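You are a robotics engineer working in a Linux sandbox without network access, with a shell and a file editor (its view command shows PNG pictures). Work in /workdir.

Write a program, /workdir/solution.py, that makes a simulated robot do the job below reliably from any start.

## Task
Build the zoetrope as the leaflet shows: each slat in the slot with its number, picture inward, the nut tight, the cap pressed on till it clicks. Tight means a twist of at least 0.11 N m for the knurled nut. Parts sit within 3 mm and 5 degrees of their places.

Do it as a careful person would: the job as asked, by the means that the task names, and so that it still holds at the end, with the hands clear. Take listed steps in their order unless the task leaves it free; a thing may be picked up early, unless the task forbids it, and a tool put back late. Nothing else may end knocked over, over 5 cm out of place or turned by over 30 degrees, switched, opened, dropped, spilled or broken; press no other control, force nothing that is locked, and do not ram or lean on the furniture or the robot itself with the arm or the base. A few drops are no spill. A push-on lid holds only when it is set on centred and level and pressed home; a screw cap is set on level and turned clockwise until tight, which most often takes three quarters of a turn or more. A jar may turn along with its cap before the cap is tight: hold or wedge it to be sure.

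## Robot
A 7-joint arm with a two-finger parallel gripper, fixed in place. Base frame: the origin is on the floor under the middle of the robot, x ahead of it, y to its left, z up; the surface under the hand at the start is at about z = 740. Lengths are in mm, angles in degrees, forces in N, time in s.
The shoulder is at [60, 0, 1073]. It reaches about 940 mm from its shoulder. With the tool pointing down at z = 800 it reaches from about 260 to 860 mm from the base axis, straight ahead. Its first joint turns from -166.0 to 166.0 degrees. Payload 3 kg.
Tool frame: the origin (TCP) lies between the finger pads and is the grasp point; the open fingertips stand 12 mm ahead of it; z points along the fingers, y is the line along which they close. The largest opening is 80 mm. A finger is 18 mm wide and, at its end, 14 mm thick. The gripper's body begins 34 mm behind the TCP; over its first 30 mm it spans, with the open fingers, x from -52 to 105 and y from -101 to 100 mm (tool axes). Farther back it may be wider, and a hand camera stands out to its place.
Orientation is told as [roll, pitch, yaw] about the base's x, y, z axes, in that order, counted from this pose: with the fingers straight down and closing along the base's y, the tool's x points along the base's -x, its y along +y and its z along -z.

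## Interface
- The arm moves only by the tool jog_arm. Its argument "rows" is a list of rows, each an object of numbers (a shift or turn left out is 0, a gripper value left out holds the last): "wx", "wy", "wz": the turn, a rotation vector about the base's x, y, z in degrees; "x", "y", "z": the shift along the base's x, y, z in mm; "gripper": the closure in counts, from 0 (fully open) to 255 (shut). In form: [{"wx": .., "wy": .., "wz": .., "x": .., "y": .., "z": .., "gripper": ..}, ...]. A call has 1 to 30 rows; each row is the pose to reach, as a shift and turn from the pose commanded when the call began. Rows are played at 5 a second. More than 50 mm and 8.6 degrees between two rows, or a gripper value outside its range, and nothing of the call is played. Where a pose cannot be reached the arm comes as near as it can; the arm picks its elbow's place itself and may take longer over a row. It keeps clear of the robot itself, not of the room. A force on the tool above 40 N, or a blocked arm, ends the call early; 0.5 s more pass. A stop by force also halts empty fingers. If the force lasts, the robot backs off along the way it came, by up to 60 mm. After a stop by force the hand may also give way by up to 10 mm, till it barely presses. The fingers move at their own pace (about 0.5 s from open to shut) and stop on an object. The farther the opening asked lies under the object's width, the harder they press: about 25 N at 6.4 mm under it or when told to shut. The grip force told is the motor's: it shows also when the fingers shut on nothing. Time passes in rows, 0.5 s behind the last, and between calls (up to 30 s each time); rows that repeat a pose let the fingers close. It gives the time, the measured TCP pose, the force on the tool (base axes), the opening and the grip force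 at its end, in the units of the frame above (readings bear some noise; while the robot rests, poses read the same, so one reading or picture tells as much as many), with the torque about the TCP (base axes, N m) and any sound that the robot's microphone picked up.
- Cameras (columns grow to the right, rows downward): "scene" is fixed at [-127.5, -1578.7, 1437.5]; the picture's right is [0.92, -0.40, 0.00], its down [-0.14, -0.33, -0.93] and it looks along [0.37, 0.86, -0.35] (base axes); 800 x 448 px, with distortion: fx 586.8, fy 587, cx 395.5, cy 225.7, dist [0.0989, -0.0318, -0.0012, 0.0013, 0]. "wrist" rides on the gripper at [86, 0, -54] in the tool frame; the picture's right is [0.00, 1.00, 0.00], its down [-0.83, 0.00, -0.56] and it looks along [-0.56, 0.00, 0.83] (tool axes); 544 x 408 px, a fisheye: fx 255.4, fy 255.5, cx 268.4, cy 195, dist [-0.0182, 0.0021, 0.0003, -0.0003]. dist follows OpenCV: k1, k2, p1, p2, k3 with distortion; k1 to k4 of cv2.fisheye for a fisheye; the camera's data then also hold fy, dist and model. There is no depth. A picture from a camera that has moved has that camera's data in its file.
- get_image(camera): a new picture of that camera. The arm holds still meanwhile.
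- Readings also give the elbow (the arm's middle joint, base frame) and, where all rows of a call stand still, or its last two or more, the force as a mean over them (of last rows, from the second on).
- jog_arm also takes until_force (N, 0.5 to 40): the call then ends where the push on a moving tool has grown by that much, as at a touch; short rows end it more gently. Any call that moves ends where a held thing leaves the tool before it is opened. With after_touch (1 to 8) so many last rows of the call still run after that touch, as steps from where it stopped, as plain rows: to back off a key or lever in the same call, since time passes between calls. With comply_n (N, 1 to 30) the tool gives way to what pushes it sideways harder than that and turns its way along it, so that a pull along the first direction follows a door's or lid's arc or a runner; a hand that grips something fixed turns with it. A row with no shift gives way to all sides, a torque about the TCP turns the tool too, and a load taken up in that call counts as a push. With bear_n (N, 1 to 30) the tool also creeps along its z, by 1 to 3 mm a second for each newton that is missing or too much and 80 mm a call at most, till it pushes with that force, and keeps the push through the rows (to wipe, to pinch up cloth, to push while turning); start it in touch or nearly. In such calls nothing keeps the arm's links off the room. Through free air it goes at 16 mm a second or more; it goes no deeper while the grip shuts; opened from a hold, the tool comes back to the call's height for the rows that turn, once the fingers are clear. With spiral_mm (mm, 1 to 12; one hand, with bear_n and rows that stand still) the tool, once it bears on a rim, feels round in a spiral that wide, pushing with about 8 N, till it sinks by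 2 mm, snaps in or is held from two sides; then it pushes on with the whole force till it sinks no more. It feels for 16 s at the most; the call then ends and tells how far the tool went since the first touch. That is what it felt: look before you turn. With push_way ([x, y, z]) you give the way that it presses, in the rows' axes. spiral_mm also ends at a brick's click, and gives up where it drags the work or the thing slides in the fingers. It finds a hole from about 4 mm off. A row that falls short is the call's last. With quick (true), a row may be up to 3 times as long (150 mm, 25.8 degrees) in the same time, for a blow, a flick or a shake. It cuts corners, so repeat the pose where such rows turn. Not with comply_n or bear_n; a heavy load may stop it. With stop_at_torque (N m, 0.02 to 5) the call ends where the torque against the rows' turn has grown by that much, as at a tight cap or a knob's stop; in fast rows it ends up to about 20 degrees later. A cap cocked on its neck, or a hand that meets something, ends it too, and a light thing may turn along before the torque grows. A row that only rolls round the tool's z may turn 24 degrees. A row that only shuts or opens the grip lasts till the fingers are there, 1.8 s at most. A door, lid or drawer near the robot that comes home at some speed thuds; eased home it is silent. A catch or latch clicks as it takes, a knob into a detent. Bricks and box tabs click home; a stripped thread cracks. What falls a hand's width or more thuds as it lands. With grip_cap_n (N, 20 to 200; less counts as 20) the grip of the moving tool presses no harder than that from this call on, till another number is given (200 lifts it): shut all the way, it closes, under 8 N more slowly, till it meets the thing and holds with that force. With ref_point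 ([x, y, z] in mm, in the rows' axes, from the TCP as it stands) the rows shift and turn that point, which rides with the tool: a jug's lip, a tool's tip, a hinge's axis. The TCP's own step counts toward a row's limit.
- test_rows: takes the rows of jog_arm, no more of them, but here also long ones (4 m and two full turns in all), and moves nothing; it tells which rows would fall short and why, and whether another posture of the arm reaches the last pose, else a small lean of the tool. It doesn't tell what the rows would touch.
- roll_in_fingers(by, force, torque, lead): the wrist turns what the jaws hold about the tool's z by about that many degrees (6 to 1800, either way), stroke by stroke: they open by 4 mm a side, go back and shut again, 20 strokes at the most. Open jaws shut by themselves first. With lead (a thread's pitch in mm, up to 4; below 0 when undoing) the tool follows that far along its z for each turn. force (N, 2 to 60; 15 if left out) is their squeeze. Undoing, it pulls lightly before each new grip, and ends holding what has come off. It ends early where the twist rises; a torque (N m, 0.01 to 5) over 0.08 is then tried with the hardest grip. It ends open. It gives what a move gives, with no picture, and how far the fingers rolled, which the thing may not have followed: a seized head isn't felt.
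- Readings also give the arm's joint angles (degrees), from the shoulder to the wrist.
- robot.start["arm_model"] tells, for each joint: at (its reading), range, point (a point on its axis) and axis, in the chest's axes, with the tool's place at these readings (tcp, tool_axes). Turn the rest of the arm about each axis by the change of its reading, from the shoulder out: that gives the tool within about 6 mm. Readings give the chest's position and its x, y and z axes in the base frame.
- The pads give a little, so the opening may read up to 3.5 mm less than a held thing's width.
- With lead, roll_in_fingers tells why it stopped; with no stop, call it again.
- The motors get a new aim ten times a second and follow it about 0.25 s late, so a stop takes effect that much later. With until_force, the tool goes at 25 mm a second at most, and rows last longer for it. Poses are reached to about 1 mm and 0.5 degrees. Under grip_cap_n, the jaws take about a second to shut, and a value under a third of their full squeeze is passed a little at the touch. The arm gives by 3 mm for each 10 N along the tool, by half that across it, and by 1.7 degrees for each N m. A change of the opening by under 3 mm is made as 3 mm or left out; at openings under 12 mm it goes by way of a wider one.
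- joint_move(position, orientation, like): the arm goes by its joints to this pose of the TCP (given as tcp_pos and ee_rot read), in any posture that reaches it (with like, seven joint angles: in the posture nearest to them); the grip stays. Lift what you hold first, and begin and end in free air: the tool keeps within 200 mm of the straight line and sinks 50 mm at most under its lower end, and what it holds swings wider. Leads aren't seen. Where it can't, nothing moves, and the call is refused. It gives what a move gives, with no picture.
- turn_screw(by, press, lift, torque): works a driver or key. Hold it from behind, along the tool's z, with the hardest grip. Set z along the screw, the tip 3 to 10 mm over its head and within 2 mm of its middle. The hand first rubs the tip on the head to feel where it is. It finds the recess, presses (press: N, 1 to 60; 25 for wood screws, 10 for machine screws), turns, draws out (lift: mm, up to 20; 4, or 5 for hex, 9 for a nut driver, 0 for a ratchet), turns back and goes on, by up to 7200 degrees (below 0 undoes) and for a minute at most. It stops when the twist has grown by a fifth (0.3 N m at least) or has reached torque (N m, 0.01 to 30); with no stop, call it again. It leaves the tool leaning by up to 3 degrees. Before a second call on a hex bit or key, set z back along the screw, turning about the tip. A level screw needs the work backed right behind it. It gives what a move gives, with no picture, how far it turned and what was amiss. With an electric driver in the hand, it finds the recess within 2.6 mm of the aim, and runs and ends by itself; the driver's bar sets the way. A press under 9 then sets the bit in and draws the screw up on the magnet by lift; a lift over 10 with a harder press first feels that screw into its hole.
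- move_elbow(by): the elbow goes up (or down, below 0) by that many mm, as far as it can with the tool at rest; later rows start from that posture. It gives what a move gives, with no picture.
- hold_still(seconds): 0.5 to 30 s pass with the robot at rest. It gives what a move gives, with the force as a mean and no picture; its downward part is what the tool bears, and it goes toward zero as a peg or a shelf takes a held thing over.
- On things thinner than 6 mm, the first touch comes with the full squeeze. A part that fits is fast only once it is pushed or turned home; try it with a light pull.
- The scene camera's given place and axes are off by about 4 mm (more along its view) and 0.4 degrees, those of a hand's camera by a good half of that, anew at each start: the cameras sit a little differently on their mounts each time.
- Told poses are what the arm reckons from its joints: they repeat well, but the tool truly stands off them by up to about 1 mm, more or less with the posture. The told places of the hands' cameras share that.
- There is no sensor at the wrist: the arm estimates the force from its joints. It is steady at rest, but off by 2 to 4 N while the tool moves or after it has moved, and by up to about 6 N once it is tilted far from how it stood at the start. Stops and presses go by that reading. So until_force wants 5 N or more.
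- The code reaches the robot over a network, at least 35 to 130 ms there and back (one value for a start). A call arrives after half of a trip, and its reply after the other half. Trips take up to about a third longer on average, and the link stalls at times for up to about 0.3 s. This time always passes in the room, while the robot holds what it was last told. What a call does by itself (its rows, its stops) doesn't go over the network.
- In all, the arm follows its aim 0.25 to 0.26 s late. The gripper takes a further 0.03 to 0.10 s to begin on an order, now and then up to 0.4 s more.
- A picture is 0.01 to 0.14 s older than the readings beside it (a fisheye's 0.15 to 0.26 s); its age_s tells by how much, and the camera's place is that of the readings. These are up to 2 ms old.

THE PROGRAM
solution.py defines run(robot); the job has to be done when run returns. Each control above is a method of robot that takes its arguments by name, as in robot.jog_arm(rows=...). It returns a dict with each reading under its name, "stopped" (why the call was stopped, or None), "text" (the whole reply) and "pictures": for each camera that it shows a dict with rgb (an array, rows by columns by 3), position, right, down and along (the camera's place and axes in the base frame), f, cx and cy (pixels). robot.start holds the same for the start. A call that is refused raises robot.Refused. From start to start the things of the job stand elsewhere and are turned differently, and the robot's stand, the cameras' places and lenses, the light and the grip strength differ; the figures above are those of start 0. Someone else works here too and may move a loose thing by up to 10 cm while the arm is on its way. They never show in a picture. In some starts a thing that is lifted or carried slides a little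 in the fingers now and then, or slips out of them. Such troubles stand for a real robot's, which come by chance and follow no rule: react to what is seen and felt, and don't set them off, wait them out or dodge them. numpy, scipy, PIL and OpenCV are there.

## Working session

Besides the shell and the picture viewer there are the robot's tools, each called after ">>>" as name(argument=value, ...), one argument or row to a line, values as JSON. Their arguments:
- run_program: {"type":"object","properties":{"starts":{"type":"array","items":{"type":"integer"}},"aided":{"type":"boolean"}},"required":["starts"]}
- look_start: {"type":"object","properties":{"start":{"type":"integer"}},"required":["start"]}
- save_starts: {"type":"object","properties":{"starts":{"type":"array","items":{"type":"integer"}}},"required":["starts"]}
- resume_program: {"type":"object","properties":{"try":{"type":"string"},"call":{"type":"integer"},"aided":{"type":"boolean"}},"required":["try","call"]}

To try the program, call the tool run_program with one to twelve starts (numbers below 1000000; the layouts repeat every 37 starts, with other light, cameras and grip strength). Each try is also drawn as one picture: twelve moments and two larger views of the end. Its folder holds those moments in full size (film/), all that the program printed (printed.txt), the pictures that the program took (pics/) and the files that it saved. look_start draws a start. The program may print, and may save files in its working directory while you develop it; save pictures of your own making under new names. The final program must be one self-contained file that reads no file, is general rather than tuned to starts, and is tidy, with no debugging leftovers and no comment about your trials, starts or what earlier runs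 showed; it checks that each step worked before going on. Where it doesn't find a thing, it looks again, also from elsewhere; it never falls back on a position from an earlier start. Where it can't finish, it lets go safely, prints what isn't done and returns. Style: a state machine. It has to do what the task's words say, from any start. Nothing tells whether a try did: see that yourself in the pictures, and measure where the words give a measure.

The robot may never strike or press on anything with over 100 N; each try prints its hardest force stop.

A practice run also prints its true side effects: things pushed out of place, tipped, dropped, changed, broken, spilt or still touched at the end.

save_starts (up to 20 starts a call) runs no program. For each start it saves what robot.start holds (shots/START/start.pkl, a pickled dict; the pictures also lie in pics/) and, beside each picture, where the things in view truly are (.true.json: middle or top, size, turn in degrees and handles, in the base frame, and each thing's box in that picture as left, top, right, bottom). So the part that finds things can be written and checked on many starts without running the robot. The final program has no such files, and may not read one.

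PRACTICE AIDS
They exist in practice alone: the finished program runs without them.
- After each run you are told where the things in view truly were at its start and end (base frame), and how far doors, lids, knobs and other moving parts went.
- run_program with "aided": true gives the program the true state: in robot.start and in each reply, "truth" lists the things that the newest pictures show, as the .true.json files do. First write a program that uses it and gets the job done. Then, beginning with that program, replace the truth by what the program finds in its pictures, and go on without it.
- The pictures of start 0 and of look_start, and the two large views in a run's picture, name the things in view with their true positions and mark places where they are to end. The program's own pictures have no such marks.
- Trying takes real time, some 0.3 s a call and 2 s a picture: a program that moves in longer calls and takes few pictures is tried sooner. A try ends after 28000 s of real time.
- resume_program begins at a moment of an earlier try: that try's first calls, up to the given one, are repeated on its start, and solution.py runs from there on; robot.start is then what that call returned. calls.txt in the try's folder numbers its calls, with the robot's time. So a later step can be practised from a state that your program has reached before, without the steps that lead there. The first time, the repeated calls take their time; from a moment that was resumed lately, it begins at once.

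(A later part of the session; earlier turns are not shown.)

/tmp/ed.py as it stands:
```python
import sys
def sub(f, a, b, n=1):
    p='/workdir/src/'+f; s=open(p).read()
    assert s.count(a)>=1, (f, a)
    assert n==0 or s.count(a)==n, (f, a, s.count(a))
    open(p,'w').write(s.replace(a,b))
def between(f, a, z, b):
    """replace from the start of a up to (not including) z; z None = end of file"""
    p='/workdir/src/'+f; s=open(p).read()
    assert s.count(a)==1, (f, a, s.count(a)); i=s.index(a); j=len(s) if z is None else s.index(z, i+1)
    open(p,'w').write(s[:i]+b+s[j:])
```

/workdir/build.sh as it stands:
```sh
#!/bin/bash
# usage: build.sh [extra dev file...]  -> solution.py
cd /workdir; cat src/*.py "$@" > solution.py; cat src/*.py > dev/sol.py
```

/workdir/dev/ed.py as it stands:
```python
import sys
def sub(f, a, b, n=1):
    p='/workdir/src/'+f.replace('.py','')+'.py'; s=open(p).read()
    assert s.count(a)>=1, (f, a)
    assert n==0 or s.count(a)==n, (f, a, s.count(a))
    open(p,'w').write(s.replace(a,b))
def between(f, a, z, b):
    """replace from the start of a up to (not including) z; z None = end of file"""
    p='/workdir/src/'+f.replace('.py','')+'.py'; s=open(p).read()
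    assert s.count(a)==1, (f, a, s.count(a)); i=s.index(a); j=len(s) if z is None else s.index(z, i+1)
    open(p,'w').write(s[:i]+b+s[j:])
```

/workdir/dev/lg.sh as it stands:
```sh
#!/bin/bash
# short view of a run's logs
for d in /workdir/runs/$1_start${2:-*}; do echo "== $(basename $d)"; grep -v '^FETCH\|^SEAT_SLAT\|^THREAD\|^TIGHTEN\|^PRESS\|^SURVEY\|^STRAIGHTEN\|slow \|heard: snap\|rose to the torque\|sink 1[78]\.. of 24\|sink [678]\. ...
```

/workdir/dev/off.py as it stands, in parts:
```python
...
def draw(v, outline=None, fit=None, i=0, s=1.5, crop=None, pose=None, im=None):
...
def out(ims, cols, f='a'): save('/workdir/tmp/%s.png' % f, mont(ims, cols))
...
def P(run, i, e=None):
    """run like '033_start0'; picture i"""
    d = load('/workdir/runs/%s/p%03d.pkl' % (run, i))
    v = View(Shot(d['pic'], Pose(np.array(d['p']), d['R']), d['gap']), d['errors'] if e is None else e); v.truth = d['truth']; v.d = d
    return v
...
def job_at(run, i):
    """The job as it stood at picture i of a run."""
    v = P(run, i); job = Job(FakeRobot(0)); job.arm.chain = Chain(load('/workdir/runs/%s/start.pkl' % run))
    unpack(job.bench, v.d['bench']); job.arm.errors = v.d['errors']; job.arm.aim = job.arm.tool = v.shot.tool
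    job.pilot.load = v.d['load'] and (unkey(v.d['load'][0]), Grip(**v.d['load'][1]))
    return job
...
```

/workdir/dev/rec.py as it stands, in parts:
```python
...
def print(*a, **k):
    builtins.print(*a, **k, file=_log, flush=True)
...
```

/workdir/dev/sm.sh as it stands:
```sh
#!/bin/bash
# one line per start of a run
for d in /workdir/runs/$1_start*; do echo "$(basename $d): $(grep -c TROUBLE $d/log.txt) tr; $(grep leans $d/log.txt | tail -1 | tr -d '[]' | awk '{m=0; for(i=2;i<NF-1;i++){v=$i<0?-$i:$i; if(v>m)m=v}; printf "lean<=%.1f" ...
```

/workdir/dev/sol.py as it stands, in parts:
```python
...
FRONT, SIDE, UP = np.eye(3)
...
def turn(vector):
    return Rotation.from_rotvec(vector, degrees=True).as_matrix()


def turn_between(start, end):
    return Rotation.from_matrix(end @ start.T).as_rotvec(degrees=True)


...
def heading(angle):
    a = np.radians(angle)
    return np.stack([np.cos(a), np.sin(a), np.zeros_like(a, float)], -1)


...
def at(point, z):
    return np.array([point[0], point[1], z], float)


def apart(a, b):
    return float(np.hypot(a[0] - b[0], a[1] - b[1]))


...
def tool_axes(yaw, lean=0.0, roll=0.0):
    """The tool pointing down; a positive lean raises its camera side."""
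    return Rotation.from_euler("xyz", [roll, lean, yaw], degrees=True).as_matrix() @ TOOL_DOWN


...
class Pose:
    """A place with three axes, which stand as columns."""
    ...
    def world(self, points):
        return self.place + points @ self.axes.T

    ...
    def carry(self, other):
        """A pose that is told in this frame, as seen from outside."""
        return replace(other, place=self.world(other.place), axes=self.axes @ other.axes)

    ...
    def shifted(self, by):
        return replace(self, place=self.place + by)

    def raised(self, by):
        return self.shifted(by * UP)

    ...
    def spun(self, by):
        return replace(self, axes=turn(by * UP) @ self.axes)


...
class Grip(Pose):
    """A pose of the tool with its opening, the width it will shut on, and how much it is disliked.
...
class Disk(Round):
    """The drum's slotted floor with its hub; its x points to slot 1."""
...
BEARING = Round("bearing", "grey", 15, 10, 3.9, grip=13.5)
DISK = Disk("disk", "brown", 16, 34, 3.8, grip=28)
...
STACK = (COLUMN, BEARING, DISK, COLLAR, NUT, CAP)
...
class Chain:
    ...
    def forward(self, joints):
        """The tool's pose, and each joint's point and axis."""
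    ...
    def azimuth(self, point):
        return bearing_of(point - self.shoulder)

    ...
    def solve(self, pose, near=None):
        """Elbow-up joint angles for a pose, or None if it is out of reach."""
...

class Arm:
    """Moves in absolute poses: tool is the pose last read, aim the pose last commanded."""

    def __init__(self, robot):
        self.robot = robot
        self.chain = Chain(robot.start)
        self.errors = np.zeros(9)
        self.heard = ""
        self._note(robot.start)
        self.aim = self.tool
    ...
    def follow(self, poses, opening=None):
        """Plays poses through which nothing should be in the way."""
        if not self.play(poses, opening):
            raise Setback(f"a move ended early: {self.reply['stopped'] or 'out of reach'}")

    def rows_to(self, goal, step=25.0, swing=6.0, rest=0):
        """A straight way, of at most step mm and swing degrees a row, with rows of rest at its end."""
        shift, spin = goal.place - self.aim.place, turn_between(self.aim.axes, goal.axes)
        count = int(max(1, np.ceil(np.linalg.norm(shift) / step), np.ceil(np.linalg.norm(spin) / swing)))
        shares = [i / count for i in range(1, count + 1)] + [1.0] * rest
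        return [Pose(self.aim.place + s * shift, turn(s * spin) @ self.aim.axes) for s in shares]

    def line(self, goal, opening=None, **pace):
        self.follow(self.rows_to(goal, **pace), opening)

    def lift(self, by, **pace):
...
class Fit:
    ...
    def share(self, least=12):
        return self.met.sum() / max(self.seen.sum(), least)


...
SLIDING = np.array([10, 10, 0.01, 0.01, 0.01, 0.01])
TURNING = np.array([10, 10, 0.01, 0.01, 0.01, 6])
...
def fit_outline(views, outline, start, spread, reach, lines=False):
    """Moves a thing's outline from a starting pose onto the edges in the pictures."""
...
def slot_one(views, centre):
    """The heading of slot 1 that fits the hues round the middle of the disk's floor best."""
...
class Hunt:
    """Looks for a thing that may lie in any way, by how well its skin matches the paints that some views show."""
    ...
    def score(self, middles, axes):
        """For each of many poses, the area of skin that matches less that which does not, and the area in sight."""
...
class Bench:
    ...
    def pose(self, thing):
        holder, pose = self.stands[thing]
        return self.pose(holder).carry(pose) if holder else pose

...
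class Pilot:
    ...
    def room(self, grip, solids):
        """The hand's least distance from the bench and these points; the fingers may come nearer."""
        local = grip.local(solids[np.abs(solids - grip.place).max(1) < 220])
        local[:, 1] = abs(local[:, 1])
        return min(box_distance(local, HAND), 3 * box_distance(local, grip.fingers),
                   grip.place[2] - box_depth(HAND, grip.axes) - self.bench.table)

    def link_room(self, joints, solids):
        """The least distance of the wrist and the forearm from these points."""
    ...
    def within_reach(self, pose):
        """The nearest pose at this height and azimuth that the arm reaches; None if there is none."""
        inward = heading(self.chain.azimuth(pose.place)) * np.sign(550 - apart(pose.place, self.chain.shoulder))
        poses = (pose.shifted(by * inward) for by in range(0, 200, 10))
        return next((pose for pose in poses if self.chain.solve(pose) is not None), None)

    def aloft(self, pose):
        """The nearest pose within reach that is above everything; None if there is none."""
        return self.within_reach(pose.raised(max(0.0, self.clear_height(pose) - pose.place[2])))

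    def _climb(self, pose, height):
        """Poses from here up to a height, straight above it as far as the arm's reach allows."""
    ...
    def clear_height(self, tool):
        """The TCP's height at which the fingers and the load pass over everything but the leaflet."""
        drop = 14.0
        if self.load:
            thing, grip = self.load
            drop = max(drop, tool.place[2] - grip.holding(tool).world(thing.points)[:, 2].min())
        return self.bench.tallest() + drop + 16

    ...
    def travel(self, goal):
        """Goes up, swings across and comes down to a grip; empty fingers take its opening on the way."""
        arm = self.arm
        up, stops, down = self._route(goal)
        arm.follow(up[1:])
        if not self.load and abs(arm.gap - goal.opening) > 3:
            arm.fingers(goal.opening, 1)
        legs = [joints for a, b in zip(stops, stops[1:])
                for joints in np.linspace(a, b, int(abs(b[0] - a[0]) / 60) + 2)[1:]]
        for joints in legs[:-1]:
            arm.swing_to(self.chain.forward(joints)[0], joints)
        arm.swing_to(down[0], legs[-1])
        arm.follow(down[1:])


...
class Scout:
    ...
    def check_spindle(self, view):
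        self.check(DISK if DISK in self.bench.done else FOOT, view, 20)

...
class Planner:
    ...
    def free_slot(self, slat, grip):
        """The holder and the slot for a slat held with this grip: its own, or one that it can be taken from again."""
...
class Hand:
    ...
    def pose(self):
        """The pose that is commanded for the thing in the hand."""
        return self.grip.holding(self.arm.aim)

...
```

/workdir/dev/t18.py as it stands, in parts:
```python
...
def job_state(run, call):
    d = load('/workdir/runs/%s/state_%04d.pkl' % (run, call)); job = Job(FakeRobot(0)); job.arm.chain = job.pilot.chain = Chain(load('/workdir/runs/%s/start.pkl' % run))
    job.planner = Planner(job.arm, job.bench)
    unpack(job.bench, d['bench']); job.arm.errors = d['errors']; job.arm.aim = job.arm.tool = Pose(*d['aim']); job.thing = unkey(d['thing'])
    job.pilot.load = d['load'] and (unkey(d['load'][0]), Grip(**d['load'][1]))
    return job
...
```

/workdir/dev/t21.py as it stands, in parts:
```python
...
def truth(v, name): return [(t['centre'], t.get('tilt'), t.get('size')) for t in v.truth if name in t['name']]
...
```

```bash
cd /workdir; dev/sm.sh 058; dev/lg.sh 058 160 170 | grep -v 'down at'; dev/lg.sh 058 164 170
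```

```text
058_start160: 31 tr; lean<=4.2; Stopped, as there is no clear way to the next pose. Not done: slat 7, slat 8, slat 9, slat 10, slat 11, slat 12, hoop|END calls 1013 done 12|
058_start161: 0 tr; lean<=1.0;    hoop [-0.1  0.5 -0. ] tilt 0.2 share 0.97|END calls 724 done 19|
058_start162: 0 tr; lean<=0.6;    hoop [-0.1 -0.1  0.6] tilt 0.4 share 0.83|END calls 738 done 19|
058_start163: 0 tr; lean<=0.8;    hoop [-0.6 -0.2  0.4] tilt 0.4 share 0.89|END calls 743 done 19|
058_start164: 28 tr; lean<=4.1; Stopped, as there is no place to look from. Not done: hoop|END calls 777 done 18|
058_start165: 1 tr; lean<=0.8;    hoop [-0.9  0.2  0.3] tilt 0.2 share 0.88|END calls 839 done 19|
058_start166: 33 tr; ; OUT OF BUDGET|END calls 1501 done 5|
058_start167: 7 tr; lean<=0.7;    hoop [-0.4 -0.4  0.4] tilt 0.1 share 0.97|END calls 938 done 19|
058_start168: 0 tr; lean<=2.0;    hoop [-0.9 -0.2  0.5] tilt 0.5 share 0.86|END calls 694 done 19|
058_start169: 0 tr; lean<=1.0;    hoop [-1.1  0.5 -0.2] tilt 0.0 share 0.87|END calls 658 done 19|
058_start170: 0 tr; lean<=0.7;    hoop [-0.7 -0.4  0.2] tilt 0.6 share 0.85|END calls 717 done 19|
058_start171: 5 tr; lean<=0.5;    hoop [-1.  -0.2  0.4] tilt 0.3 share 0.86|END calls 863 done 19|
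== 058_start160
  TROUBLE the column is not where it was
SEARCH column t=124 p=23 c=84
   hunt p27 0.03 0.01 0.00 [ 66. 546. 758.] tilt 0 true tilt 0 err [ 1.  1. -0.]
   hunt p31 0.21 0.19 -0.00 -0.03 [ 66. 546. 758.] tilt 0 true tilt 0 err [ 1.  1. -0.]
   hunt p36 0.82 0.81 0.81 0.78 [ 66. 546. 758.] tilt 0 true tilt 0 err [1. 1. 0.]
   confirm 0.78 [ 66. 546. 757.] tilt 0 true tilt 0 err [ 1.  1. -1.]
   FOUND column None [ 66. 546. 757.] tilt 0 true tilt 0 err [ 1.  1. -1.]
   sink 19.0 of 24.0 [375.3 321.9 876.4] [0.4, 0.2, -0.8]
   sink 1.6 of 12.0 [375.1 321.7 876.4] [-0.3, 0.3, -0.6]
   sink 0.1 of 12.0 [379.6 321.7 876.4] [0.5, 0.9, 0.5]
   sink 0.5 of 12.0 [376.4 321.7 876.4] [-1.5, 2.5, 1.6]
   sink 1.3 of 12.0 [373.8 321.7 876.4] [2.2, 1.4, -1.0]
   ! 435 jog_arm t=787 [479.8, 534.0, 856.8] 0.0 stopped in row 3: the held thing left the tool [] -1.5 
  TROUBLE a move ended early: stopped in row 3: the held thing left the tool
SEARCH slat 5 t=792 p=68 c=438
   hunt p72 0.66 0.38 0.16 0.15 0.14 0.14 0.12 [479. 534. 793.] tilt 0 true tilt 0 err [ 1. -1. -1.]
   hunt p76 0.72 0.71 0.69 0.69 [479. 535. 793.] tilt 0 true tilt 0 err [ 1. -0. -1.]
   confirm 0.72 [479. 535. 793.] tilt 0 true tilt 0 err [ 1. -0. -1.]
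   FOUND slat 5 rack [480. 534. 793.] tilt 0 true tilt 0 err [ 2. -1. -1.]
   ! 506 jog_arm t=892 [768.2, 195.3, 950.5] 0.0 stopped in row 4: the held thing left the tool [] -1.9 
  TROUBLE a move ended early: stopped in row 4: the held thing left the tool
SEARCH slat 6 t=897 p=80 c=509
   hunt p84 0.66 0.66 0.45 0.37 0.00 -0.39 [802. 252. 752.] tilt 105 true tilt 103 err [ 1. -0. -1.]
   hunt p88 0.71 0.71 0.69 0.69 [801. 252. 752.] tilt 104 true tilt 103 err [ 0. -0. -1.]
   confirm 0.71 [801. 252. 752.] tilt 104 true tilt 103 err [ 0. -0. -1.]
   FOUND slat 6 None [801. 252. 752.] tilt 104 true tilt 103 err [ 0. -0. -1.]
DRAG slat 6 t=938 p=88 c=536
  TROUBLE the slat 6 is not where it was
SEARCH slat 6 t=962 p=88 c=547
   hunt p92 0.66 0.66 0.51 0.35 0.05 0.00 -0.16 [764. 310. 742.] tilt 90 true tilt 90 err [ 0. -1.  0.]
   hunt p96 0.69 0.68 0.68 0.68 [764. 310. 742.] tilt 90 true tilt 90 err [-0. -1. -0.]
   confirm 0.69 [764. 310. 742.] tilt 90 true tilt 90 err [-0. -1. -0.]
   FOUND slat 6 None [764. 310. 742.] tilt 90 true tilt 90 err [-0. -1. -0.]
   ! 647 jog_arm t=1126 [289.9, 711.7, 1013.3] 0.0 stopped in row 6: the held thing left the tool ['heard: thud'] -0.5 
  TROUBLE a move ended early: stopped in row 6: the held thing left the tool
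SEARCH slat 7 t=1131 p=105 c=650
   hunt p109 0.82 0.81 0.26 0.13 0.13 0.11 -0.12 [270. 702. 761.] tilt 90 true tilt 90 err [ 1. -0. -0.]
   hunt p113 0.85 0.85 0.85 0.84 [270. 702. 761.] tilt 89 true tilt 90 err [1. 0. 0.]
   confirm 0.85 [270. 702. 761.] tilt 89 true tilt 90 err [1. 0. 0.]
   FOUND slat 7 None [270. 702. 761.] tilt 89 true tilt 90 err [1. 0. 0.]
SET_DOWN slat 7 t=1201 p=114 c=689
  TROUBLE the slat 7 is not where it was
SEARCH slat 7 t=1214 p=114 c=697
   hunt p118 0.94 0.94 0.94 0.94 0.38 0.12 0.08 [175. 621. 742.] tilt 91 true tilt 90 err [ 1.  0. -0.]
   hunt p122 0.95 0.95 0.95 0.95 [175. 621. 742.] tilt 89 true tilt 90 err [1. 0. 0.]
   confirm 0.95 [175. 621. 742.] tilt 89 true tilt 90 err [1. 0. 0.]
   FOUND slat 7 None [175. 621. 742.] tilt 90 true tilt 90 err [ 1.  0. -0.]
  TROUBLE there is no clear way to the next pose
   held [ 0.4  0.1 -0.3] turn 0.4 [143. 458. 954.] tilt 57 true tilt 56 err [ 0.  0. -1.]
  TROUBLE there is no clear way to the next pose
   held [-0.7 -0.2  0.1] turn 0.4 [219. 510. 954.] tilt 56 true tilt 56 err [-0.  0.  0.]
  TROUBLE there is no clear way to the next pose
   held [ 0.2 -0.1  0.2] turn 0.1 [167. 586. 955.] tilt 56 true tilt 56 err [ 1. -1. -0.]
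  TROUBLE there is no clear way to the next pose
SET_DOWN slat 7 t=1313 p=126 c=755
  TROUBLE the slat 7 is not where it was
SEARCH slat 7 t=1325 p=126 c=762
   hunt p130 0.96 0.96 0.96 0.96 0.28 0.27 [175. 582. 742.] tilt 90 true tilt 90 err [ 1.  0. -0.]
   hunt p134 0.91 0.91 0.91 0.91 [175. 582. 742.] tilt 89 true tilt 90 err [ 1.  0. -0.]
   confirm 0.91 [175. 582. 742.] tilt 89 true tilt 90 err [ 1.  0. -0.]
   FOUND slat 7 None [175. 582. 742.] tilt 90 true tilt 90 err [ 1.  0. -0.]
  TROUBLE there is no clear way to the next pose
   held [ 0.5  0.1 -0.7] turn 0.5 [143. 458. 955.] tilt 57 true tilt 56 err [ 0.  1. -0.]
  TROUBLE there is no clear way to the next pose
   held [-0.2  0.   0.2] turn 0.5 [219. 510. 954.] tilt 56 true tilt 56 err [-0.  0. -0.]
  TROUBLE there is no clear way to the next pose
   held [-0.2  0.3  2.6] turn 0.6 [167. 586. 952.] tilt 56 true tilt 55 err [ 1. -1. -0.]
  TROUBLE there is no clear way to the next pose
SET_DOWN slat 7 t=1425 p=138 c=820
   ! refused 822 jog_arm row 3 steps farther than a row can; nothing moved {}
  TROUBLE jog_arm was refused: row 3 steps farther than a row can; nothing moved
   ! refused 824 joint_move it found no way there; nothing moved {'position': [142.0, 453.0, 992.0], 'orientation': [0.0, 0.0, 80.0], 'like': [80.0, -9.0, -0.0, 141.0, -0
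   held [0.1 0.2 0.1] turn 0.2 [143. 458. 954.] tilt 56 true tilt 55 err [ 0.  0. -1.]
  TROUBLE there is no clear way to the next pose
   held [-0.1 -0.4 -0.3] turn 0.2 [219. 510. 955.] tilt 55 true tilt 55 err [-0. -0. -0.]
  TROUBLE there is no clear way to the next pose
   held [-0.1 -0.2  0.2] turn 0.1 [167. 586. 955.] tilt 55 true tilt 55 err [ 0. -0. -0.]
SET_DOWN slat 7 t=1464 p=141 c=851
  TROUBLE the slat 7 is not where it was
SEARCH slat 7 t=1478 p=141 c=859
   hunt p145 0.94 0.94 0.94 0.30 0.27 [175. 582. 742.] tilt 91 true tilt 90 err [ 1. -0. -0.]
   hunt p149 0.94 0.94 0.94 0.93 [175. 582. 741.] tilt 90 true tilt 90 err [ 1.  0. -1.]
   confirm 0.94 [175. 582. 741.] tilt 90 true tilt 90 err [ 1.  0. -1.]
   FOUND slat 7 None [175. 582. 742.] tilt 90 true tilt 90 err [ 1.  0. -0.]
  TROUBLE there is no clear way to the next pose
SET_DOWN slat 7 t=1549 p=150 c=900
  TROUBLE the slat 7 is not where it was
SEARCH slat 7 t=1562 p=150 c=908
   hunt p154 0.98 0.98 0.98 0.32 0.30 [175. 582. 742.] tilt 91 true tilt 90 err [ 1. -0. -0.]
   hunt p158 0.92 0.91 0.91 0.91 [175. 582. 742.] tilt 89 true tilt 90 err [ 1.  0. -0.]
   confirm 0.92 [175. 582. 742.] tilt 89 true tilt 90 err [ 1.  0. -0.]
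   FOUND slat 7 None [175. 582. 742.] tilt 90 true tilt 90 err [ 1.  0. -0.]
  TROUBLE there is no clear way to the next pose
   held [-0.2  0.3 -0.7] turn 0.4 [143. 458. 955.] tilt 56 true tilt 56 err [ 0.  1. -0.]
  TROUBLE there is no clear way to the next pose
   ! 955 joint_move t=1644 [156.4, 465.1, 968.6] 0.0 the held thing left the tool ['heard: thud'] -0.9 
  TROUBLE there is no place to look from
SEARCH slat 7 t=1648 p=160 c=957
   hunt p164 0.97 0.97 0.31 0.27 0.26 0.15 -0.12 [160. 485. 742.] tilt 90 true tilt 90 err [ 0.  0. -0.]
   hunt p168 0.97 0.97 0.97 0.97 [160. 485. 742.] tilt 90 true tilt 90 err [ 0.  0. -0.]
   confirm 0.97 [160. 485. 742.] tilt 90 true tilt 90 err [ 0.  0. -0.]
   FOUND slat 7 None [160. 485. 742.] tilt 90 true tilt 90 err [ 0.  0. -0.]
  TROUBLE there is no clear way to the next pose
   held [0.2 0.2 0.3] turn 0.1 [167. 586. 954.] tilt 56 true tilt 56 err [ 1. -1. -1.]
  TROUBLE there is no clear way to the next pose
GIVE_UP slat 7 t=1729 p=170 c=1004
Stopped, as there is no clear way to the next pose. Not done: slat 7, slat 8, slat 9, slat 10, slat 11, slat 12, hoop
END calls 1013 done 12
   leans [4.1 4.2 4.2 4.2 0. ] p 101
== 058_start164
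SET_DOWN nut t=198 p=29 c=134
   down at [ 679. -488.  753.] tool tilt 0 thing tilt 0
   sink 1.9 of 5.5 [399.2  11.7 822.3] [-0.3, -0.1, 1.5]
   sink -1.9 of 5.5 [397.9   7.4 822.3] [-0.3, -1.4, 2.3]
   sink -1.5 of 5.5 [397.5  12.2 822.3] [-0.4, -1.1, 2.0]
   sink 1.4 of 5.5 [400.9  11.1 822.3] [0.7, -0.1, 0.7]
   sink -1.1 of 5.5 [399.7  13.1 822.3] [-0.1, -0.4, 2.3]
   sink -1.1 of 5.5 [398.8  10.2 822.3] [0.4, -0.9, 1.7]
  TROUBLE the slat 8 does not go in
   held [ 6.5 -0.   5.4] turn 2.4 [308. 192. 973.] tilt 20 true tilt 21 err [ 2.  1. -3.]
   sink 0.9 of 5.5 [395.   12.4 822.3] [-0.6, -1.5, 1.7]
   sink 0.4 of 5.5 [393.9   8.1 822.3] [-0.5, -1.0, 2.0]
   sink 0.8 of 5.5 [393.2  12.9 822.3] [-0.5, -0.8, 1.2]
  TROUBLE there is no place to look from
GIVE_UP hoop t=1269 p=88 c=775
Stopped, as there is no place to look from. Not done: hoop
END calls 777 done 18
   leans [ 0.   4.   4.1  4.   4.  -4.  -4.   0.2  4.   3.5 -0.8 -1. ] p 88
```

```bash
cd /workdir; head -70 runs/058_start166/log.txt | cut -c1-190
```

```text
SURVEY None t=0 p=0 c=0
   slow SURVEY 20
FETCH column t=89 p=22 c=78
THREAD column t=123 p=23 c=89
   ! 90 jog_arm t=124 [-36.6, 675.3, 795.6] 0.0 stopped in row 1: the held thing left the tool; the commanded pose is now the measured one [] 0.1 
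  TROUBLE a move ended early: stopped in row 1: the held thing left the tool; the commanded pose is now the measured one
RECOVER column t=124 p=23 c=90
  TROUBLE a move ended early: stopped in row 1: the held thing left the tool; the commanded pose is now the measured one
SEARCH column t=128 p=23 c=93
   hunt p27 0.51 0.49 -0.00 -0.11 -0.22 [-33. 673. 756.] tilt 0 true tilt 0 err [-0. -0. -2.]
   hunt p32 0.80 0.80 0.80 0.78 [-33. 673. 757.] tilt 0 true tilt 0 err [-0. -0. -1.]
   confirm 0.79 [-33. 673. 757.] tilt 0 true tilt 0 err [-0. -0. -1.]
   FOUND column None [-33. 673. 757.] tilt 0 true tilt 0 err [-0. -0. -1.]
   slow SEARCH 9
FETCH column t=184 p=32 c=131
THREAD column t=201 p=33 c=142
FETCH bearing t=223 p=35 c=155
THREAD bearing t=237 p=36 c=165
   ! 166 jog_arm t=239 [271.6, 766.6, 906.6] 0.0 stopped in row 5: the held thing left the tool; the commanded pose is now the measured one [] -0.4 
  TROUBLE a move ended early: stopped in row 5: the held thing left the tool; the commanded pose is now the measured one
RECOVER bearing t=239 p=36 c=166
  TROUBLE a move ended early: stopped in row 5: the held thing left the tool; the commanded pose is now the measured one
SEARCH bearing t=242 p=36 c=168
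   hunt p40 0.84 0.83 0.16 0.16 0.14 0.13 -0.16 [271. 768. 743.] tilt 0 true tilt 0 err [ 0. -1. -2.]
   hunt p45 0.84 0.83 0.83 0.82 [271. 769. 744.] tilt 0 true tilt 0 err [ 0. -0. -1.]
   confirm 0.85 [271. 769. 744.] tilt 0 true tilt 0 err [ 0. -0. -1.]
   FOUND bearing None [271. 769. 744.] tilt 0 true tilt 0 err [ 0. -0. -1.]
   slow SEARCH 10
FETCH bearing t=303 p=45 c=206
   grip bearing tilt 0 cost 23 w 30 True
THREAD bearing t=321 p=46 c=217
   ! 218 jog_arm t=323 [269.4, 765.8, 906.9] 0.0 stopped in row 5: the held thing left the tool; the commanded pose is now the measured one ['heard: thud'] 0.7 
  TROUBLE a move ended early: stopped in row 5: the held thing left the tool; the commanded pose is now the measured one
RECOVER bearing t=323 p=46 c=218
  TROUBLE a move ended early: stopped in row 5: the held thing left the tool; the commanded pose is now the measured one
SEARCH bearing t=326 p=46 c=220
FETCH disk t=348 p=50 c=234
THREAD disk t=363 p=51 c=244
FETCH collar t=389 p=53 c=257
THREAD collar t=403 p=54 c=267
   ! 269 joint_move t=406 [655.0, 16.7, 906.2] 0.0 the held thing left the tool; the commanded pose is now the measured one ['heard: thud'] 0.3 
  TROUBLE a swing ended early: the held thing left the tool; the commanded pose is now the measured one
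RECOVER collar t=406 p=54 c=269
  TROUBLE a swing ended early: the held thing left the tool; the commanded pose is now the measured one
SEARCH collar t=410 p=54 c=271
   hunt p58 0.81 0.81 0.19 0.17 0.17 0.14 0.13 [650.   2. 743.] tilt 1 true tilt 0 err [-1. -0. -2.]
   hunt p63 -0.01 -0.01 -0.01 -0.01 [651.   1. 743.] tilt 1 true tilt 0 err [-62. -72.  -2.]
   confirm -0.01 [651.   1. 743.] tilt 1 true tilt 0 err [-62. -72.  -2.]
   hunt p68 -0.01 -0.01 -0.01 -0.01 [643. -13. 757.] tilt 81 true tilt 0 err [-70. -86.  12.]
   confirm -0.01 [643. -13. 757.] tilt 81 true tilt 0 err [-70. -86.  12.]
   hunt p72 0.14 0.14 0.13 0.12 0.11 0.11 -0.09 [ 585. -127.  743.] tilt 11 true tilt 0 err [-128. -200.   -2.]
   hunt p79 0.21 0.17 0.12 0.10 0.10 0.08 -0.06 [1178.  -70.  799.] tilt 87
   hunt p86 0.28 0.17 0.10 0.09 0.09 0.04 -0.13 [713.  73. 743.] tilt 1 true tilt 0 err [-0. -0. -2.]
   hunt p91 0.92 0.91 0.90 0.90 [713.  73. 744.] tilt 1 true tilt 0 err [-0. -0. -1.]
   confirm 0.90 [713.  73. 744.] tilt 0 true tilt 0 err [-0. -0. -1.]
   FOUND collar None [713.  73. 744.] tilt 0 true tilt 0 err [-0. -0. -1.]
   slow SEARCH 82
FETCH collar t=674 p=91 c=415
THREAD collar t=692 p=92 c=426
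THREAD collar t=698 p=93 c=431
   sink 0.1 of 14.0 [407.4 471.  876. ] [0.1, -2.1, -0.1]
   sink 1.4 of 14.0 [408.6 466.6 876. ] [-1.6, 0.4, -1.1]
   sink 1.6 of 14.0 [407.8 469.7 876. ] [-0.2, -0.5, 1.4]
   sink 1.7 of 14.0 [407.1 472.2 876. ] [-0.9, -0.1, 1.7]
   sink 1.9 of 14.0 [408.7 471.3 876. ] [0.6, -0.6, 1.3]
   sink 1.7 of 14.0 [406.2 470.7 876. ] [-1.3, -0.2, 1.1]
   sink 2.1 of 14.0 [408.1 468.5 876. ] [-1.9, 0.0, 0.1]
   sink 10.4 of 14.0 [406.8 473.5 876. ] [-0.5, 4.5, 0.2]
   sink 6.1 of 8.5 [406.7 476.3 851. ] [-0.9, 3.3, 0.0]
FETCH nut t=752 p=95 c=465
```

```bash
cd /workdir; tail -75 runs/058_start164/log.txt | cut -c1-170 | uniq | head -36; grep -n "TURN_DRUM" runs/058_start164/log.txt
```

```text
  TROUBLE there is no place to look from
RECOVER hoop t=1180 p=88 c=727
STRAIGHTEN hoop t=1183 p=88 c=729
  TROUBLE there is no place to look from
RECOVER hoop t=1183 p=88 c=729
STRAIGHTEN hoop t=1187 p=88 c=731
  TROUBLE there is no place to look from
RECOVER hoop t=1187 p=88 c=731
STRAIGHTEN hoop t=1191 p=88 c=733
  TROUBLE there is no place to look from
RECOVER hoop t=1191 p=88 c=733
STRAIGHTEN hoop t=1195 p=88 c=735
  TROUBLE there is no place to look from
RECOVER hoop t=1195 p=88 c=735
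STRAIGHTEN hoop t=1198 p=88 c=737
  TROUBLE there is no place to look from
RECOVER hoop t=1198 p=88 c=737
STRAIGHTEN hoop t=1202 p=88 c=739
  TROUBLE there is no place to look from
RECOVER hoop t=1202 p=88 c=739
STRAIGHTEN hoop t=1206 p=88 c=741
  TROUBLE there is no place to look from
RECOVER hoop t=1206 p=88 c=741
STRAIGHTEN hoop t=1210 p=88 c=743
  TROUBLE there is no place to look from
RECOVER hoop t=1210 p=88 c=743
STRAIGHTEN hoop t=1214 p=88 c=745
  TROUBLE there is no place to look from
RECOVER hoop t=1214 p=88 c=745
STRAIGHTEN hoop t=1217 p=88 c=747
  TROUBLE there is no place to look from
RECOVER hoop t=1217 p=88 c=747
STRAIGHTEN hoop t=1221 p=88 c=749
  TROUBLE there is no place to look from
RECOVER hoop t=1221 p=88 c=749
STRAIGHTEN hoop t=1225 p=88 c=751
```

```bash
cd /workdir; cat dev/t18.py dev/t21.py; sed -n 70,140p runs/058_start166/log.txt | cut -c1-150 | grep -v 'hunt p\|sink'
```

```text
from off import *
import time
def job_state(run, call):
    d = load('/workdir/runs/%s/state_%04d.pkl' % (run, call)); job = Job(FakeRobot(0)); job.arm.chain = job.pilot.chain = Chain(load('/workdir/runs/%s/start.pkl' % run))
    job.planner = Planner(job.arm, job.bench)
    unpack(job.bench, d['bench']); job.arm.errors = d['errors']; job.arm.aim = job.arm.tool = Pose(*d['aim']); job.thing = unkey(d['thing'])
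    job.pilot.load = d['load'] and (unkey(d['load'][0]), Grip(**d['load'][1]))
    return job
def why(job, thing):
    b, pl = job.bench, job.planner.pilot
    pose = b.pose(thing); ground = max(b.table, pose.world(thing.points)[:, 2].min()); solids = b.solids((thing,))
    print(thing.name, pose.world(thing.middle), pose.axes)
    c = Counter(); rows = []
    for g0 in thing.grips:
        g = pose.carry(g0).over(ground)
        if not from_above(g): continue
        way = [g.backed(r) for r in (0, thing.rise)]
        sp = [bool(pl.chain.spans(w)) for w in way]
        room = [round(pl.room(p, solids), 1) for p in (*way, way[0].backed(45), way[0].backed(90))]
        re = [pl.reaches([w], solids) for w in way]
        rows.append((g0.true, round(g0.cost), round(180 - g.tilt), sp, room, re))
    for r in rows[:: max(1, len(rows) // 24)]: print('  ', r)
if __name__ == '__main__':
    for run, call in (('042_start13', 467), ('042_start13', 595)):
        job = job_state(run, call); why(job, job.thing)
from off import *
def crop(v, p, half=45, s=4):
    c = v.pixels(np.array(p, float)).round().astype(int); im = np.pad(v.shot.picture['rgb'], ((half, half), (half, half), (0, 0)))
    c = np.clip(c, 0, [543, 407]); return cv2.resize(im[c[1]:c[1] + 2 * half, c[0]:c[0] + 2 * half], None, fx=s, fy=s, interpolation=cv2.INTER_CUBIC)
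def truth(v, name): return [(t['centre'], t.get('tilt'), t.get('size')) for t in v.truth if name in t['name']]
if __name__ == '__main__':
    ims = []
    for run, name, thing, idx in (('044_start100', 'nut', NUT, (34, 35, 39, 40)), ('044_start103', 'nut', NUT, (35, 36, 40, 41)), ('044_start104', 'nut', NUT, (34, 35, 39, 40)), ('044_start111', 'cap', CAP, (37, 38, 42, 43))):
        for i in idx:
            v = P(run, i); j = job_at(run, i); ld = j.pilot.load
            p = ld[1].holding(v.shot.tool).world(thing.middle) if ld else j.bench.pose(thing).world(thing.middle)
            t = truth(v, name); print(run, i, p, t)
            if t: p = t[0][0]
            ims.append(crop(v, p, s=3))
    out(ims, 4)
FETCH nut t=752 p=95 c=465
THREAD nut t=766 p=96 c=475
  TROUBLE the nut does not go in
RECOVER nut t=812 p=97 c=504
THREAD nut t=815 p=97 c=506
  TROUBLE the nut does not go in
RECOVER nut t=859 p=98 c=534
SET_DOWN nut t=862 p=98 c=536
   down at [246. 397. 753.] tool tilt 0 thing tilt 0
FETCH nut t=875 p=98 c=543
THREAD nut t=887 p=99 c=553
  TROUBLE the nut does not go in
RECOVER nut t=934 p=100 c=582
THREAD nut t=936 p=100 c=583
  TROUBLE the nut does not go in
RECOVER nut t=980 p=101 c=611
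SET_DOWN nut t=982 p=101 c=612
   down at [246. 396. 753.] tool tilt 0 thing tilt 0
FETCH nut t=994 p=101 c=619
THREAD nut t=1006 p=102 c=629
  TROUBLE the nut does not go in
RECOVER nut t=1053 p=103 c=658
THREAD nut t=1056 p=103 c=660
```

```bash
cd /workdir; grep -n -B6 -A8 -m1 "no place to look" runs/058_start164/log.txt | cut -c1-170; cd dev; cat > t46.py <<'E'
from t21 import *
from t18 import job_state
run='058_start166'
ims=[]
vs=[P(run,i) for i in range(46,50)]; j=job_at(run,49)
home=j.bench.home(BEARING); print(home.place)
fit=fit_outline(vs, BEARING.outline, home, SLIDING/4, 3); print(fit.share(), fit.pose.place-home.place, fit.seen.sum(1), fit.met.sum(1))
for k,v in enumerate(vs):
    print(np.linalg.norm(v.origin-home.place), truth(v,'bearing'))
    ims.append(draw(v, BEARING.outline, fit, k, s=5, crop=150))
v=P(run,35-1); 
out(ims,4)
E
timeout 100 python3 t46.py
```

```text
74-SEAT_SLAT slat 11 t=1028 p=81 c=619
75-FETCH slat 12 t=1047 p=83 c=632
76-SEAT_SLAT slat 12 t=1068 p=84 c=646
77-STRAIGHTEN hoop t=1086 p=86 c=659
78-   leans [ 0.   4.   4.1  4.   4.  -4.  -4.   0.2  4.   3.5 -0.8 -1. ] p 88
79-STRAIGHTEN hoop t=1171 p=88 c=722
80:  TROUBLE there is no place to look from
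81-RECOVER hoop t=1171 p=88 c=722
82-STRAIGHTEN hoop t=1176 p=88 c=725
83-  TROUBLE there is no place to look from
84-RECOVER hoop t=1176 p=88 c=725
85-STRAIGHTEN hoop t=1180 p=88 c=727
86-  TROUBLE there is no place to look from
87-RECOVER hoop t=1180 p=88 c=727
88-STRAIGHTEN hoop t=1183 p=88 c=729
[406.09 476.38 797.02]
0.9333333333333333 [-1.26  2.14 -0.  ] [ 0  0 15  0] [ 0  0 14  0]
492.0719484488483 [([282.0, 764.0, 745.0], 0, [30.0, 30.0, 10.0])]
318.9747567512766 [([282.0, 764.0, 745.0], 0, [30.0, 30.0, 10.0])]
335.24316639912547 [([282.0, 764.0, 745.0], 0, [30.0, 30.0, 10.0])]
449.3148307168619 [([282.0, 764.0, 745.0], 0, [30.0, 30.0, 10.0])]
```

View /workdir/tmp/a.png

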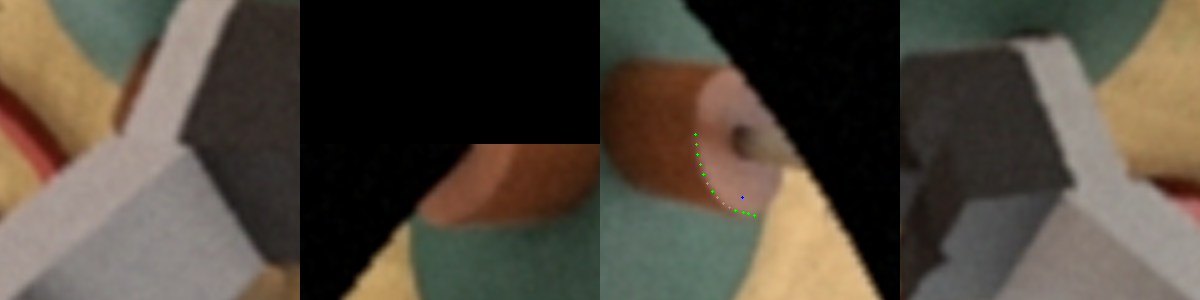

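```bash
cd /workdir/dev; cat > t47.py <<'E'
from t18 import *
def explain(job, goal):
    pl, arm = job.pilot, job.arm
    solids = job.bench.solids(); solids = solids[solids[:, 2] > job.bench.table + 60]
    lowest = max(pl.clear_height(arm.aim), pl.clear_height(goal), arm.aim.place[2], goal.place[2])
    print('aim', arm.aim.place, 'tilt', 180-arm.aim.tilt, pl.chain.solve(arm.aim), 'goal', goal.place, 180-goal.tilt, pl.chain.solve(goal))
    for height in np.arange(lowest, max(1100, lowest + 50), 40):
        up, down = pl._climb(arm.aim, height), pl._climb(goal, height)
        print(' h', height, up and up[-1].place, down and down[-1].place)
        if up and down:
            a, b = pl.chain.solve(up[-1], arm.joints), pl.chain.solve(down[-1]); print('   ', a, b)
            if a is None: a = arm.joints
            r=[]
            for joints in np.linspace(a, b, 8):
                tool = pl.chain.forward(joints)[0]
                r.append((round(pl.room(Grip(tool.place, tool.axes), solids)), round(pl.link_room(joints, solids))))
            print('   ', r)
if __name__=='__main__':
  for call in (722, 729):
    job = job_state('058_start164', call); j = job.arm.chain.solve(job.arm.aim)
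    if j is not None: job.arm.joints = j
    place = job.bench.place(DISK)
    for spin in (-90, 90):
        yaw = job.arm.chain.azimuth(place) + spin
        pose = job.pilot.aloft(Pose(at(place, job.bench.table + 260), tool_axes(yaw)))
        explain(job, Grip(pose.place, pose.axes))
E
timeout 100 python3 t47.py; tail -62 ../runs/058_start164/calls.txt | head -14
```

```text
aim [312.9  -18.37 925.62] tilt 20.0 [-10.25 -28.81   0.   168.97  12.26  57.66 113.44] goal [373.23 -72.5  999.63] 0.0 [-12.99 -36.32   0.   164.08   0.01  52.25  89.99]
 h 999.6308157852945 None [373.23 -72.5  999.63]
 h 1039.6308157852945 None [ 373.23  -72.5  1039.63]
 h 1079.6308157852945 None [ 373.23  -72.5  1079.63]
aim [312.9  -18.37 925.62] tilt 20.0 [-10.25 -28.81   0.   168.97  12.26  57.66 113.44] goal [373.23 -72.5  999.63] 0.0 [-12.99 -36.32   0.   164.08   0.01  52.25 -90.01]
 h 999.6308157852945 None [373.23 -72.5  999.63]
 h 1039.6308157852945 None [ 373.23  -72.5  1039.63]
 h 1079.6308157852945 None [ 373.23  -72.5  1079.63]
aim [319.01 -23.85 948.18] tilt 20.0 [-11.38 -30.89   0.   166.44  11.31  62.33 113.67] goal [373.23 -72.5  999.63] 0.0 [-12.99 -36.32   0.   164.08   0.01  52.25  89.99]
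 h 999.6308157852945 None [373.23 -72.5  999.63]
 h 1039.6308157852945 None [ 373.23  -72.5  1039.63]
 h 1079.6308157852945 None [ 373.23  -72.5  1079.63]
aim [319.01 -23.85 948.18] tilt 20.0 [-11.38 -30.89   0.   166.44  11.31  62.33 113.67] goal [373.23 -72.5  999.63] 0.0 [-12.99 -36.32   0.   164.08   0.01  52.25 -90.01]
 h 999.6308157852945 None [373.23 -72.5  999.63]
 h 1039.6308157852945 None [ 373.23  -72.5  1039.63]
 h 1079.6308157852945 None [ 373.23  -72.5  1079.63]
716 1162.7 s jog_arm
717 1163.7 s jog_arm
718 1165.0 s joint_move
719 1165.8 s jog_arm
720 1167.2 s jog_arm
721 1169.4 s jog_arm
722 1170.6 s jog_arm
723 1173.1 s hold_still
724 1174.5 s jog_arm
725 1175.7 s jog_arm
726 1178.1 s hold_still
727 1179.5 s jog_arm
728 1182.0 s hold_still
729 1183.4 s jog_arm
```

```bash
cd /workdir/dev; grep -n "SEAT_SLAT slat 7\|grip slat 7" ../runs/058_start160/log.txt | head -8; cat > t48.py <<'E'
from t47 import *
import re
L=open('/workdir/runs/058_start160/log.txt').read()
calls=[int(c) for c in re.findall(r'SEAT_SLAT slat 7 t=\d+ p=\d+ c=(\d+)', L)]
for call in calls[1:4]:
    job = job_state('058_start160', call); j = job.arm.chain.solve(job.arm.aim)
    if j is not None: job.arm.joints = j
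    slat=job.thing; stand=job.planner.free_slot(slat, job.hand.grip); print(call, stand and stand[0].name)
    if stand:
        holder, slot = stand
        over = job.bench.pose(holder).carry(slot).raised(holder.RIM-holder.FLOOR + 16).carry(job.hand.grip)
        print('over', over.place, job.arm.chain.solve(over)); g=job.pilot.aloft(over); print('aloft', g and g.place)
        explain(job, g or over)
E
timeout 200 python3 t48.py
```

```text
85:SEAT_SLAT slat 7 t=1124 p=105 c=646
97:   grip slat 7 tilt 33 cost 102 w 41 False
98:SEAT_SLAT slat 7 t=1201 p=114 c=689
110:   grip slat 7 tilt 34 cost 73 w 41 False
111:SEAT_SLAT slat 7 t=1283 p=123 c=736
116:SEAT_SLAT slat 7 t=1293 p=124 c=742
121:SEAT_SLAT slat 7 t=1301 p=125 c=747
126:SEAT_SLAT slat 7 t=1309 p=126 c=753
689 None
736 disk
over [363.09 423.5  889.53] [  65.03   38.44   -0.     93.79  -26.26   98.35 -203.28]
aloft None
aim [176.79 618.19 779.61] tilt 33.999999999999915 [ 80.07  38.12   0.   112.73  85.86  20.78  60.31] goal [363.09 423.5  889.53] 55.999999999999844 [  65.03   38.44   -0.     93.79  -26.26   98.35 -203.28]
 h 977.0274392746276 [176.79 618.19 977.03] None
 h 1017.0274392746276 [ 176.79  618.19 1017.03] None
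 h 1057.0274392746276 [ 176.79  618.19 1057.03] None
 h 1097.0274392746276 [ 176.79  618.19 1097.03] None
742 disk
over [363.   423.37 889.61] [  65.1    38.7    -0.     93.48  -26.39   98.83 -203.23]
aloft None
aim [142.46 453.13 967.86] tilt 0.0 [ 79.64  -6.17  -0.   142.59  -0.    43.58  -0.  ] goal [363.   423.37 889.61] 56.44764732270899 [  65.1    38.7    -0.     93.48  -26.39   98.83 -203.23]
 h 977.1123934049958 [142.46 453.13 977.11] None
 h 1017.1123934049958 [ 142.46  453.13 1017.11] None
 h 1057.1123934049958 [ 142.46  453.13 1057.11] None
 h 1097.1123934049958 [ 142.46  453.13 1097.11] None
```

```bash
cd /workdir/dev; python3 - <<'E'
from ed import *
sub('75_pilot', '''        """The nearest pose at this height and azimuth that the arm reaches; None if there is none."""
        inward = heading(self.chain.azimuth(pose.place)) * np.sign(550 - apart(pose.place, self.chain.shoulder))
        poses = (pose.shifted(by * inward) for by in range(0, 200, 10))
''', '''        """The nearest pose at this height and azimuth that the arm reaches, spun a little if need be; else None."""
        inward = heading(self.chain.azimuth(pose.place)) * np.sign(550 - apart(pose.place, self.chain.shoulder))
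        changes = sorted(product(range(0, 200, 10), (0, 5, -5, 15, -15)), key=lambda by: by[0] + 3 * abs(by[1]))
        poses = (pose.shifted(by * inward).spun(spin) for by, spin in changes)
''')
sub('75_pilot', '''        arm.follow(up[1:])
''', '''        arm.through(up[1:])
''')
sub('75_pilot', '''        arm.follow(down[1:])
''', '''        arm.through(down[1:])
''')
sub('30_arm', '''    def rows_to(self, goal, step=25.0, swing=6.0, rest=0):
        """A straight way, of at most step mm and swing degrees a row, with rows of rest at its end."""
        shift, spin = goal.place - self.aim.place, turn_between(self.aim.axes, goal.axes)
        count = int(max(1, np.ceil(np.linalg.norm(shift) / step), np.ceil(np.linalg.norm(spin) / swing)))
        shares = [i / count for i in range(1, count + 1)] + [1.0] * rest
        return [Pose(self.aim.place + s * shift, turn(s * spin) @ self.aim.axes) for s in shares]

    def line(self, goal, opening=None, **pace):
        self.follow(self.rows_to(goal, **pace), opening)
''', '''    def rows_to(self, goal, **pace):
        return straight_way(self.aim, goal, **pace)

    def line(self, goal, opening=None, **pace):
        self.follow(self.rows_to(goal, **pace), opening)

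    def through(self, poses):
        self.follow([row for start, goal in zip([self.aim, *poses], poses) for row in straight_way(start, goal, 40)])
''')
sub('30_arm', '''class Arm:
''', '''def straight_way(start, goal, step=25.0, swing=6.0, rest=0):
    """Poses at most step mm and swing degrees apart, with rows of rest at the end."""
    shift, spin = goal.place - start.place, turn_between(start.axes, goal.axes)
    count = int(max(1, np.ceil(np.linalg.norm(shift) / step), np.ceil(np.linalg.norm(spin) / swing)))
    shares = [i / count for i in range(1, count + 1)] + [1.0] * rest
    return [Pose(start.place + s * shift, turn(s * spin) @ start.axes) for s in shares]


class Arm:
''')
E
cd ..; ./build.sh dev/rec.py; cd dev; timeout 100 python3 t47.py | head -8; timeout 100 python3 t48.py | head -12
cat > t49.py <<'E'
from t21 import *
import re
# is_home: true cases (view after release) and false cases (the next part's home in the same view)
rows={}
for f in sorted(glob.glob('/workdir/runs/05[2-8]*/log.txt')):
    run=f.split('/')[-2]; L=open(f).read()
    if run.endswith('166'): continue
    ev=re.findall(r'^([A-Z_]+) (\w+)[ \d]* t=\d+ p=(\d+)', L, re.M)
    for a,b in zip(ev,ev[1:]):
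        if a[0]=='THREAD' and b[0]=='FETCH' and a[1] in ('column','bearing','disk','collar') and int(b[2])==int(a[2])+2:
            k=[t.name for t in STACK].index(a[1]); i=int(a[2])+1
            v=P(run,i); j=job_at(run,i)
            try: j.scout.check_spindle(v)
            except Lost: pass
            for part,tag in ((STACK[k],'T'),(STACK[k+1],'F')):
                if not part.slides: continue
                home=j.bench.home(part)
                if part is DISK:
                    fit = fit_outline([v], DISK.outline, home.spun(slot_one([v], home.world(Disk.FLOOR * UP))), TURNING, 5, lines=True); tr=0
                else:
                    fit = fit_outline([v], part.outline, home, SLIDING / 4, 3); 
                    h=Hunt(part,[v],j.bench); m,s=h.score(fit.pose.world(part.middle)[None], fit.pose.axes[None]); tr=(m/(s+1))[0]
                rows.setdefault((part.name,tag),[]).append((fit.share(), fit.seen.sum(), apart(fit.pose.place,home.place), tr))
for k,r in sorted(rows.items()):
    r=np.array(r); print(k,len(r),'share',np.percentile(r[:,0],[0,10,50,90,100]),'seen',np.percentile(r[:,1],[0,50]),'off',np.percentile(r[:,2],[0,50,100]),'paint',np.percentile(r[:,3],[0,10,50,90,100]), 'pass', ((r[:,0]>.5)&(r[:,2]<2.5)).sum())
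E
timeout 500 python3 t49.py
```

```text
aim [312.9  -18.37 925.62] tilt 20.0 [-10.25 -28.81   0.   168.97  12.26  57.66 113.44] goal [373.23 -72.5  999.63] 0.0 [-12.99 -36.32   0.   164.08   0.01  52.25  89.99]
 h 999.6308157852945 [312.9  -18.37 999.63] [373.23 -72.5  999.63]
    [-10.36 -38.25  -0.   162.89   9.17  73.6  112.52] [-12.99 -36.32   0.   164.08   0.01  52.25  89.99]
    [(100, 412), (99, 410), (99, 408), (102, 406), (106, 404), (111, 401), (117, 399), (124, 397)]
 h 1039.6308157852945 [ 312.9   -18.37 1039.63] [ 373.23  -72.5  1039.63]
    [-10.69 -41.41  -0.   158.73   8.8   80.88 113.4 ] [-12.99 -40.04   0.   160.17   0.01  59.86  89.99]
    [(136, 452), (137, 450), (138, 448), (141, 446), (145, 443), (151, 441), (157, 439), (164, 437)]
 h 1079.6308157852945 [ 312.9   -18.37 1079.63] [ 373.23  -72.5  1079.63]
689 None
736 disk
over [363.09 423.5  889.53] [  65.03   38.44   -0.     93.79  -26.26   98.35 -203.28]
aloft [363.09 423.5  977.03]
aim [176.79 618.19 779.61] tilt 33.999999999999915 [ 80.07  38.12   0.   112.73  85.86  20.78  60.31] goal [363.09 423.5  977.03] 55.999999999999844 [  62.     35.43    0.     84.63  -17.89  113.24 -198.72]
 h 977.0274392746276 [176.79 618.19 977.03] [363.09 423.5  977.03]
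    [ 77.96  13.21   0.02 122.44  52.93  27.58  94.33] [  62.     35.43    0.     84.63  -17.89  113.24 -198.72]
    [(168, 336), (187, 340), (173, 324), (115, 307), (97, 287), (103, 263), (85, 232), (92, 203)]
 h 1017.0274392746276 [ 176.79  618.19 1017.03] [ 363.09  423.5  1017.03]
    [ 77.25   9.28  -0.   122.1   47.14  30.74 100.39] [  62.18   33.11    0.01   82.47  -18.4   117.55 -200.11]
    [(205, 370), (218, 365), (199, 346), (149, 326), (131, 307), (130, 286), (122, 256), (125, 392)]
 h 1057.0274392746276 [ 176.79  618.19 1057.03] [ 363.09  423.5  1057.03]
('bearing', 'F') 56 share [0.15 0.22 0.28 0.34 0.43] seen [76. 86.] off [0.18 2.92 4.48] paint [-0.99 -0.93 -0.9  -0.85 -0.77] pass 0
('bearing', 'T') 57 share [0.57 0.62 0.72 0.78 0.83] seen [76. 86.] off [0.02 0.56 1.15] paint [0.61 0.73 0.79 0.82 0.87] pass 57
('collar', 'F') 56 share [0.11 0.15 0.21 0.29 0.33] seen [84. 84.] off [0.4  3.05 4.88] paint [-0.87 -0.85 -0.79 -0.65 -0.1 ] pass 0
('collar', 'T') 57 share [0.63 0.7  0.8  0.85 0.89] seen [73. 84.] off [0.02 0.33 0.69] paint [0.8  0.82 0.84 0.86 0.88] pass 57
('column', 'T') 56 share [0.55 0.68 0.77 0.84 0.87] seen [ 74. 111.] off [0.06 0.63 1.33] paint [0.29 0.37 0.44 0.53 0.57] pass 56
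('disk', 'F') 57 share [0.   0.01 0.03 0.05 0.07] seen [110. 110.] off [0.05 1.57 4.99] paint [0. 0. 0. 0. 0.] pass 0
('disk', 'T') 56 share [1. 1. 1. 1. 1.] seen [109. 111.] off [0. 0. 0.] paint [0. 0. 0. 0. 0.] pass 56
```

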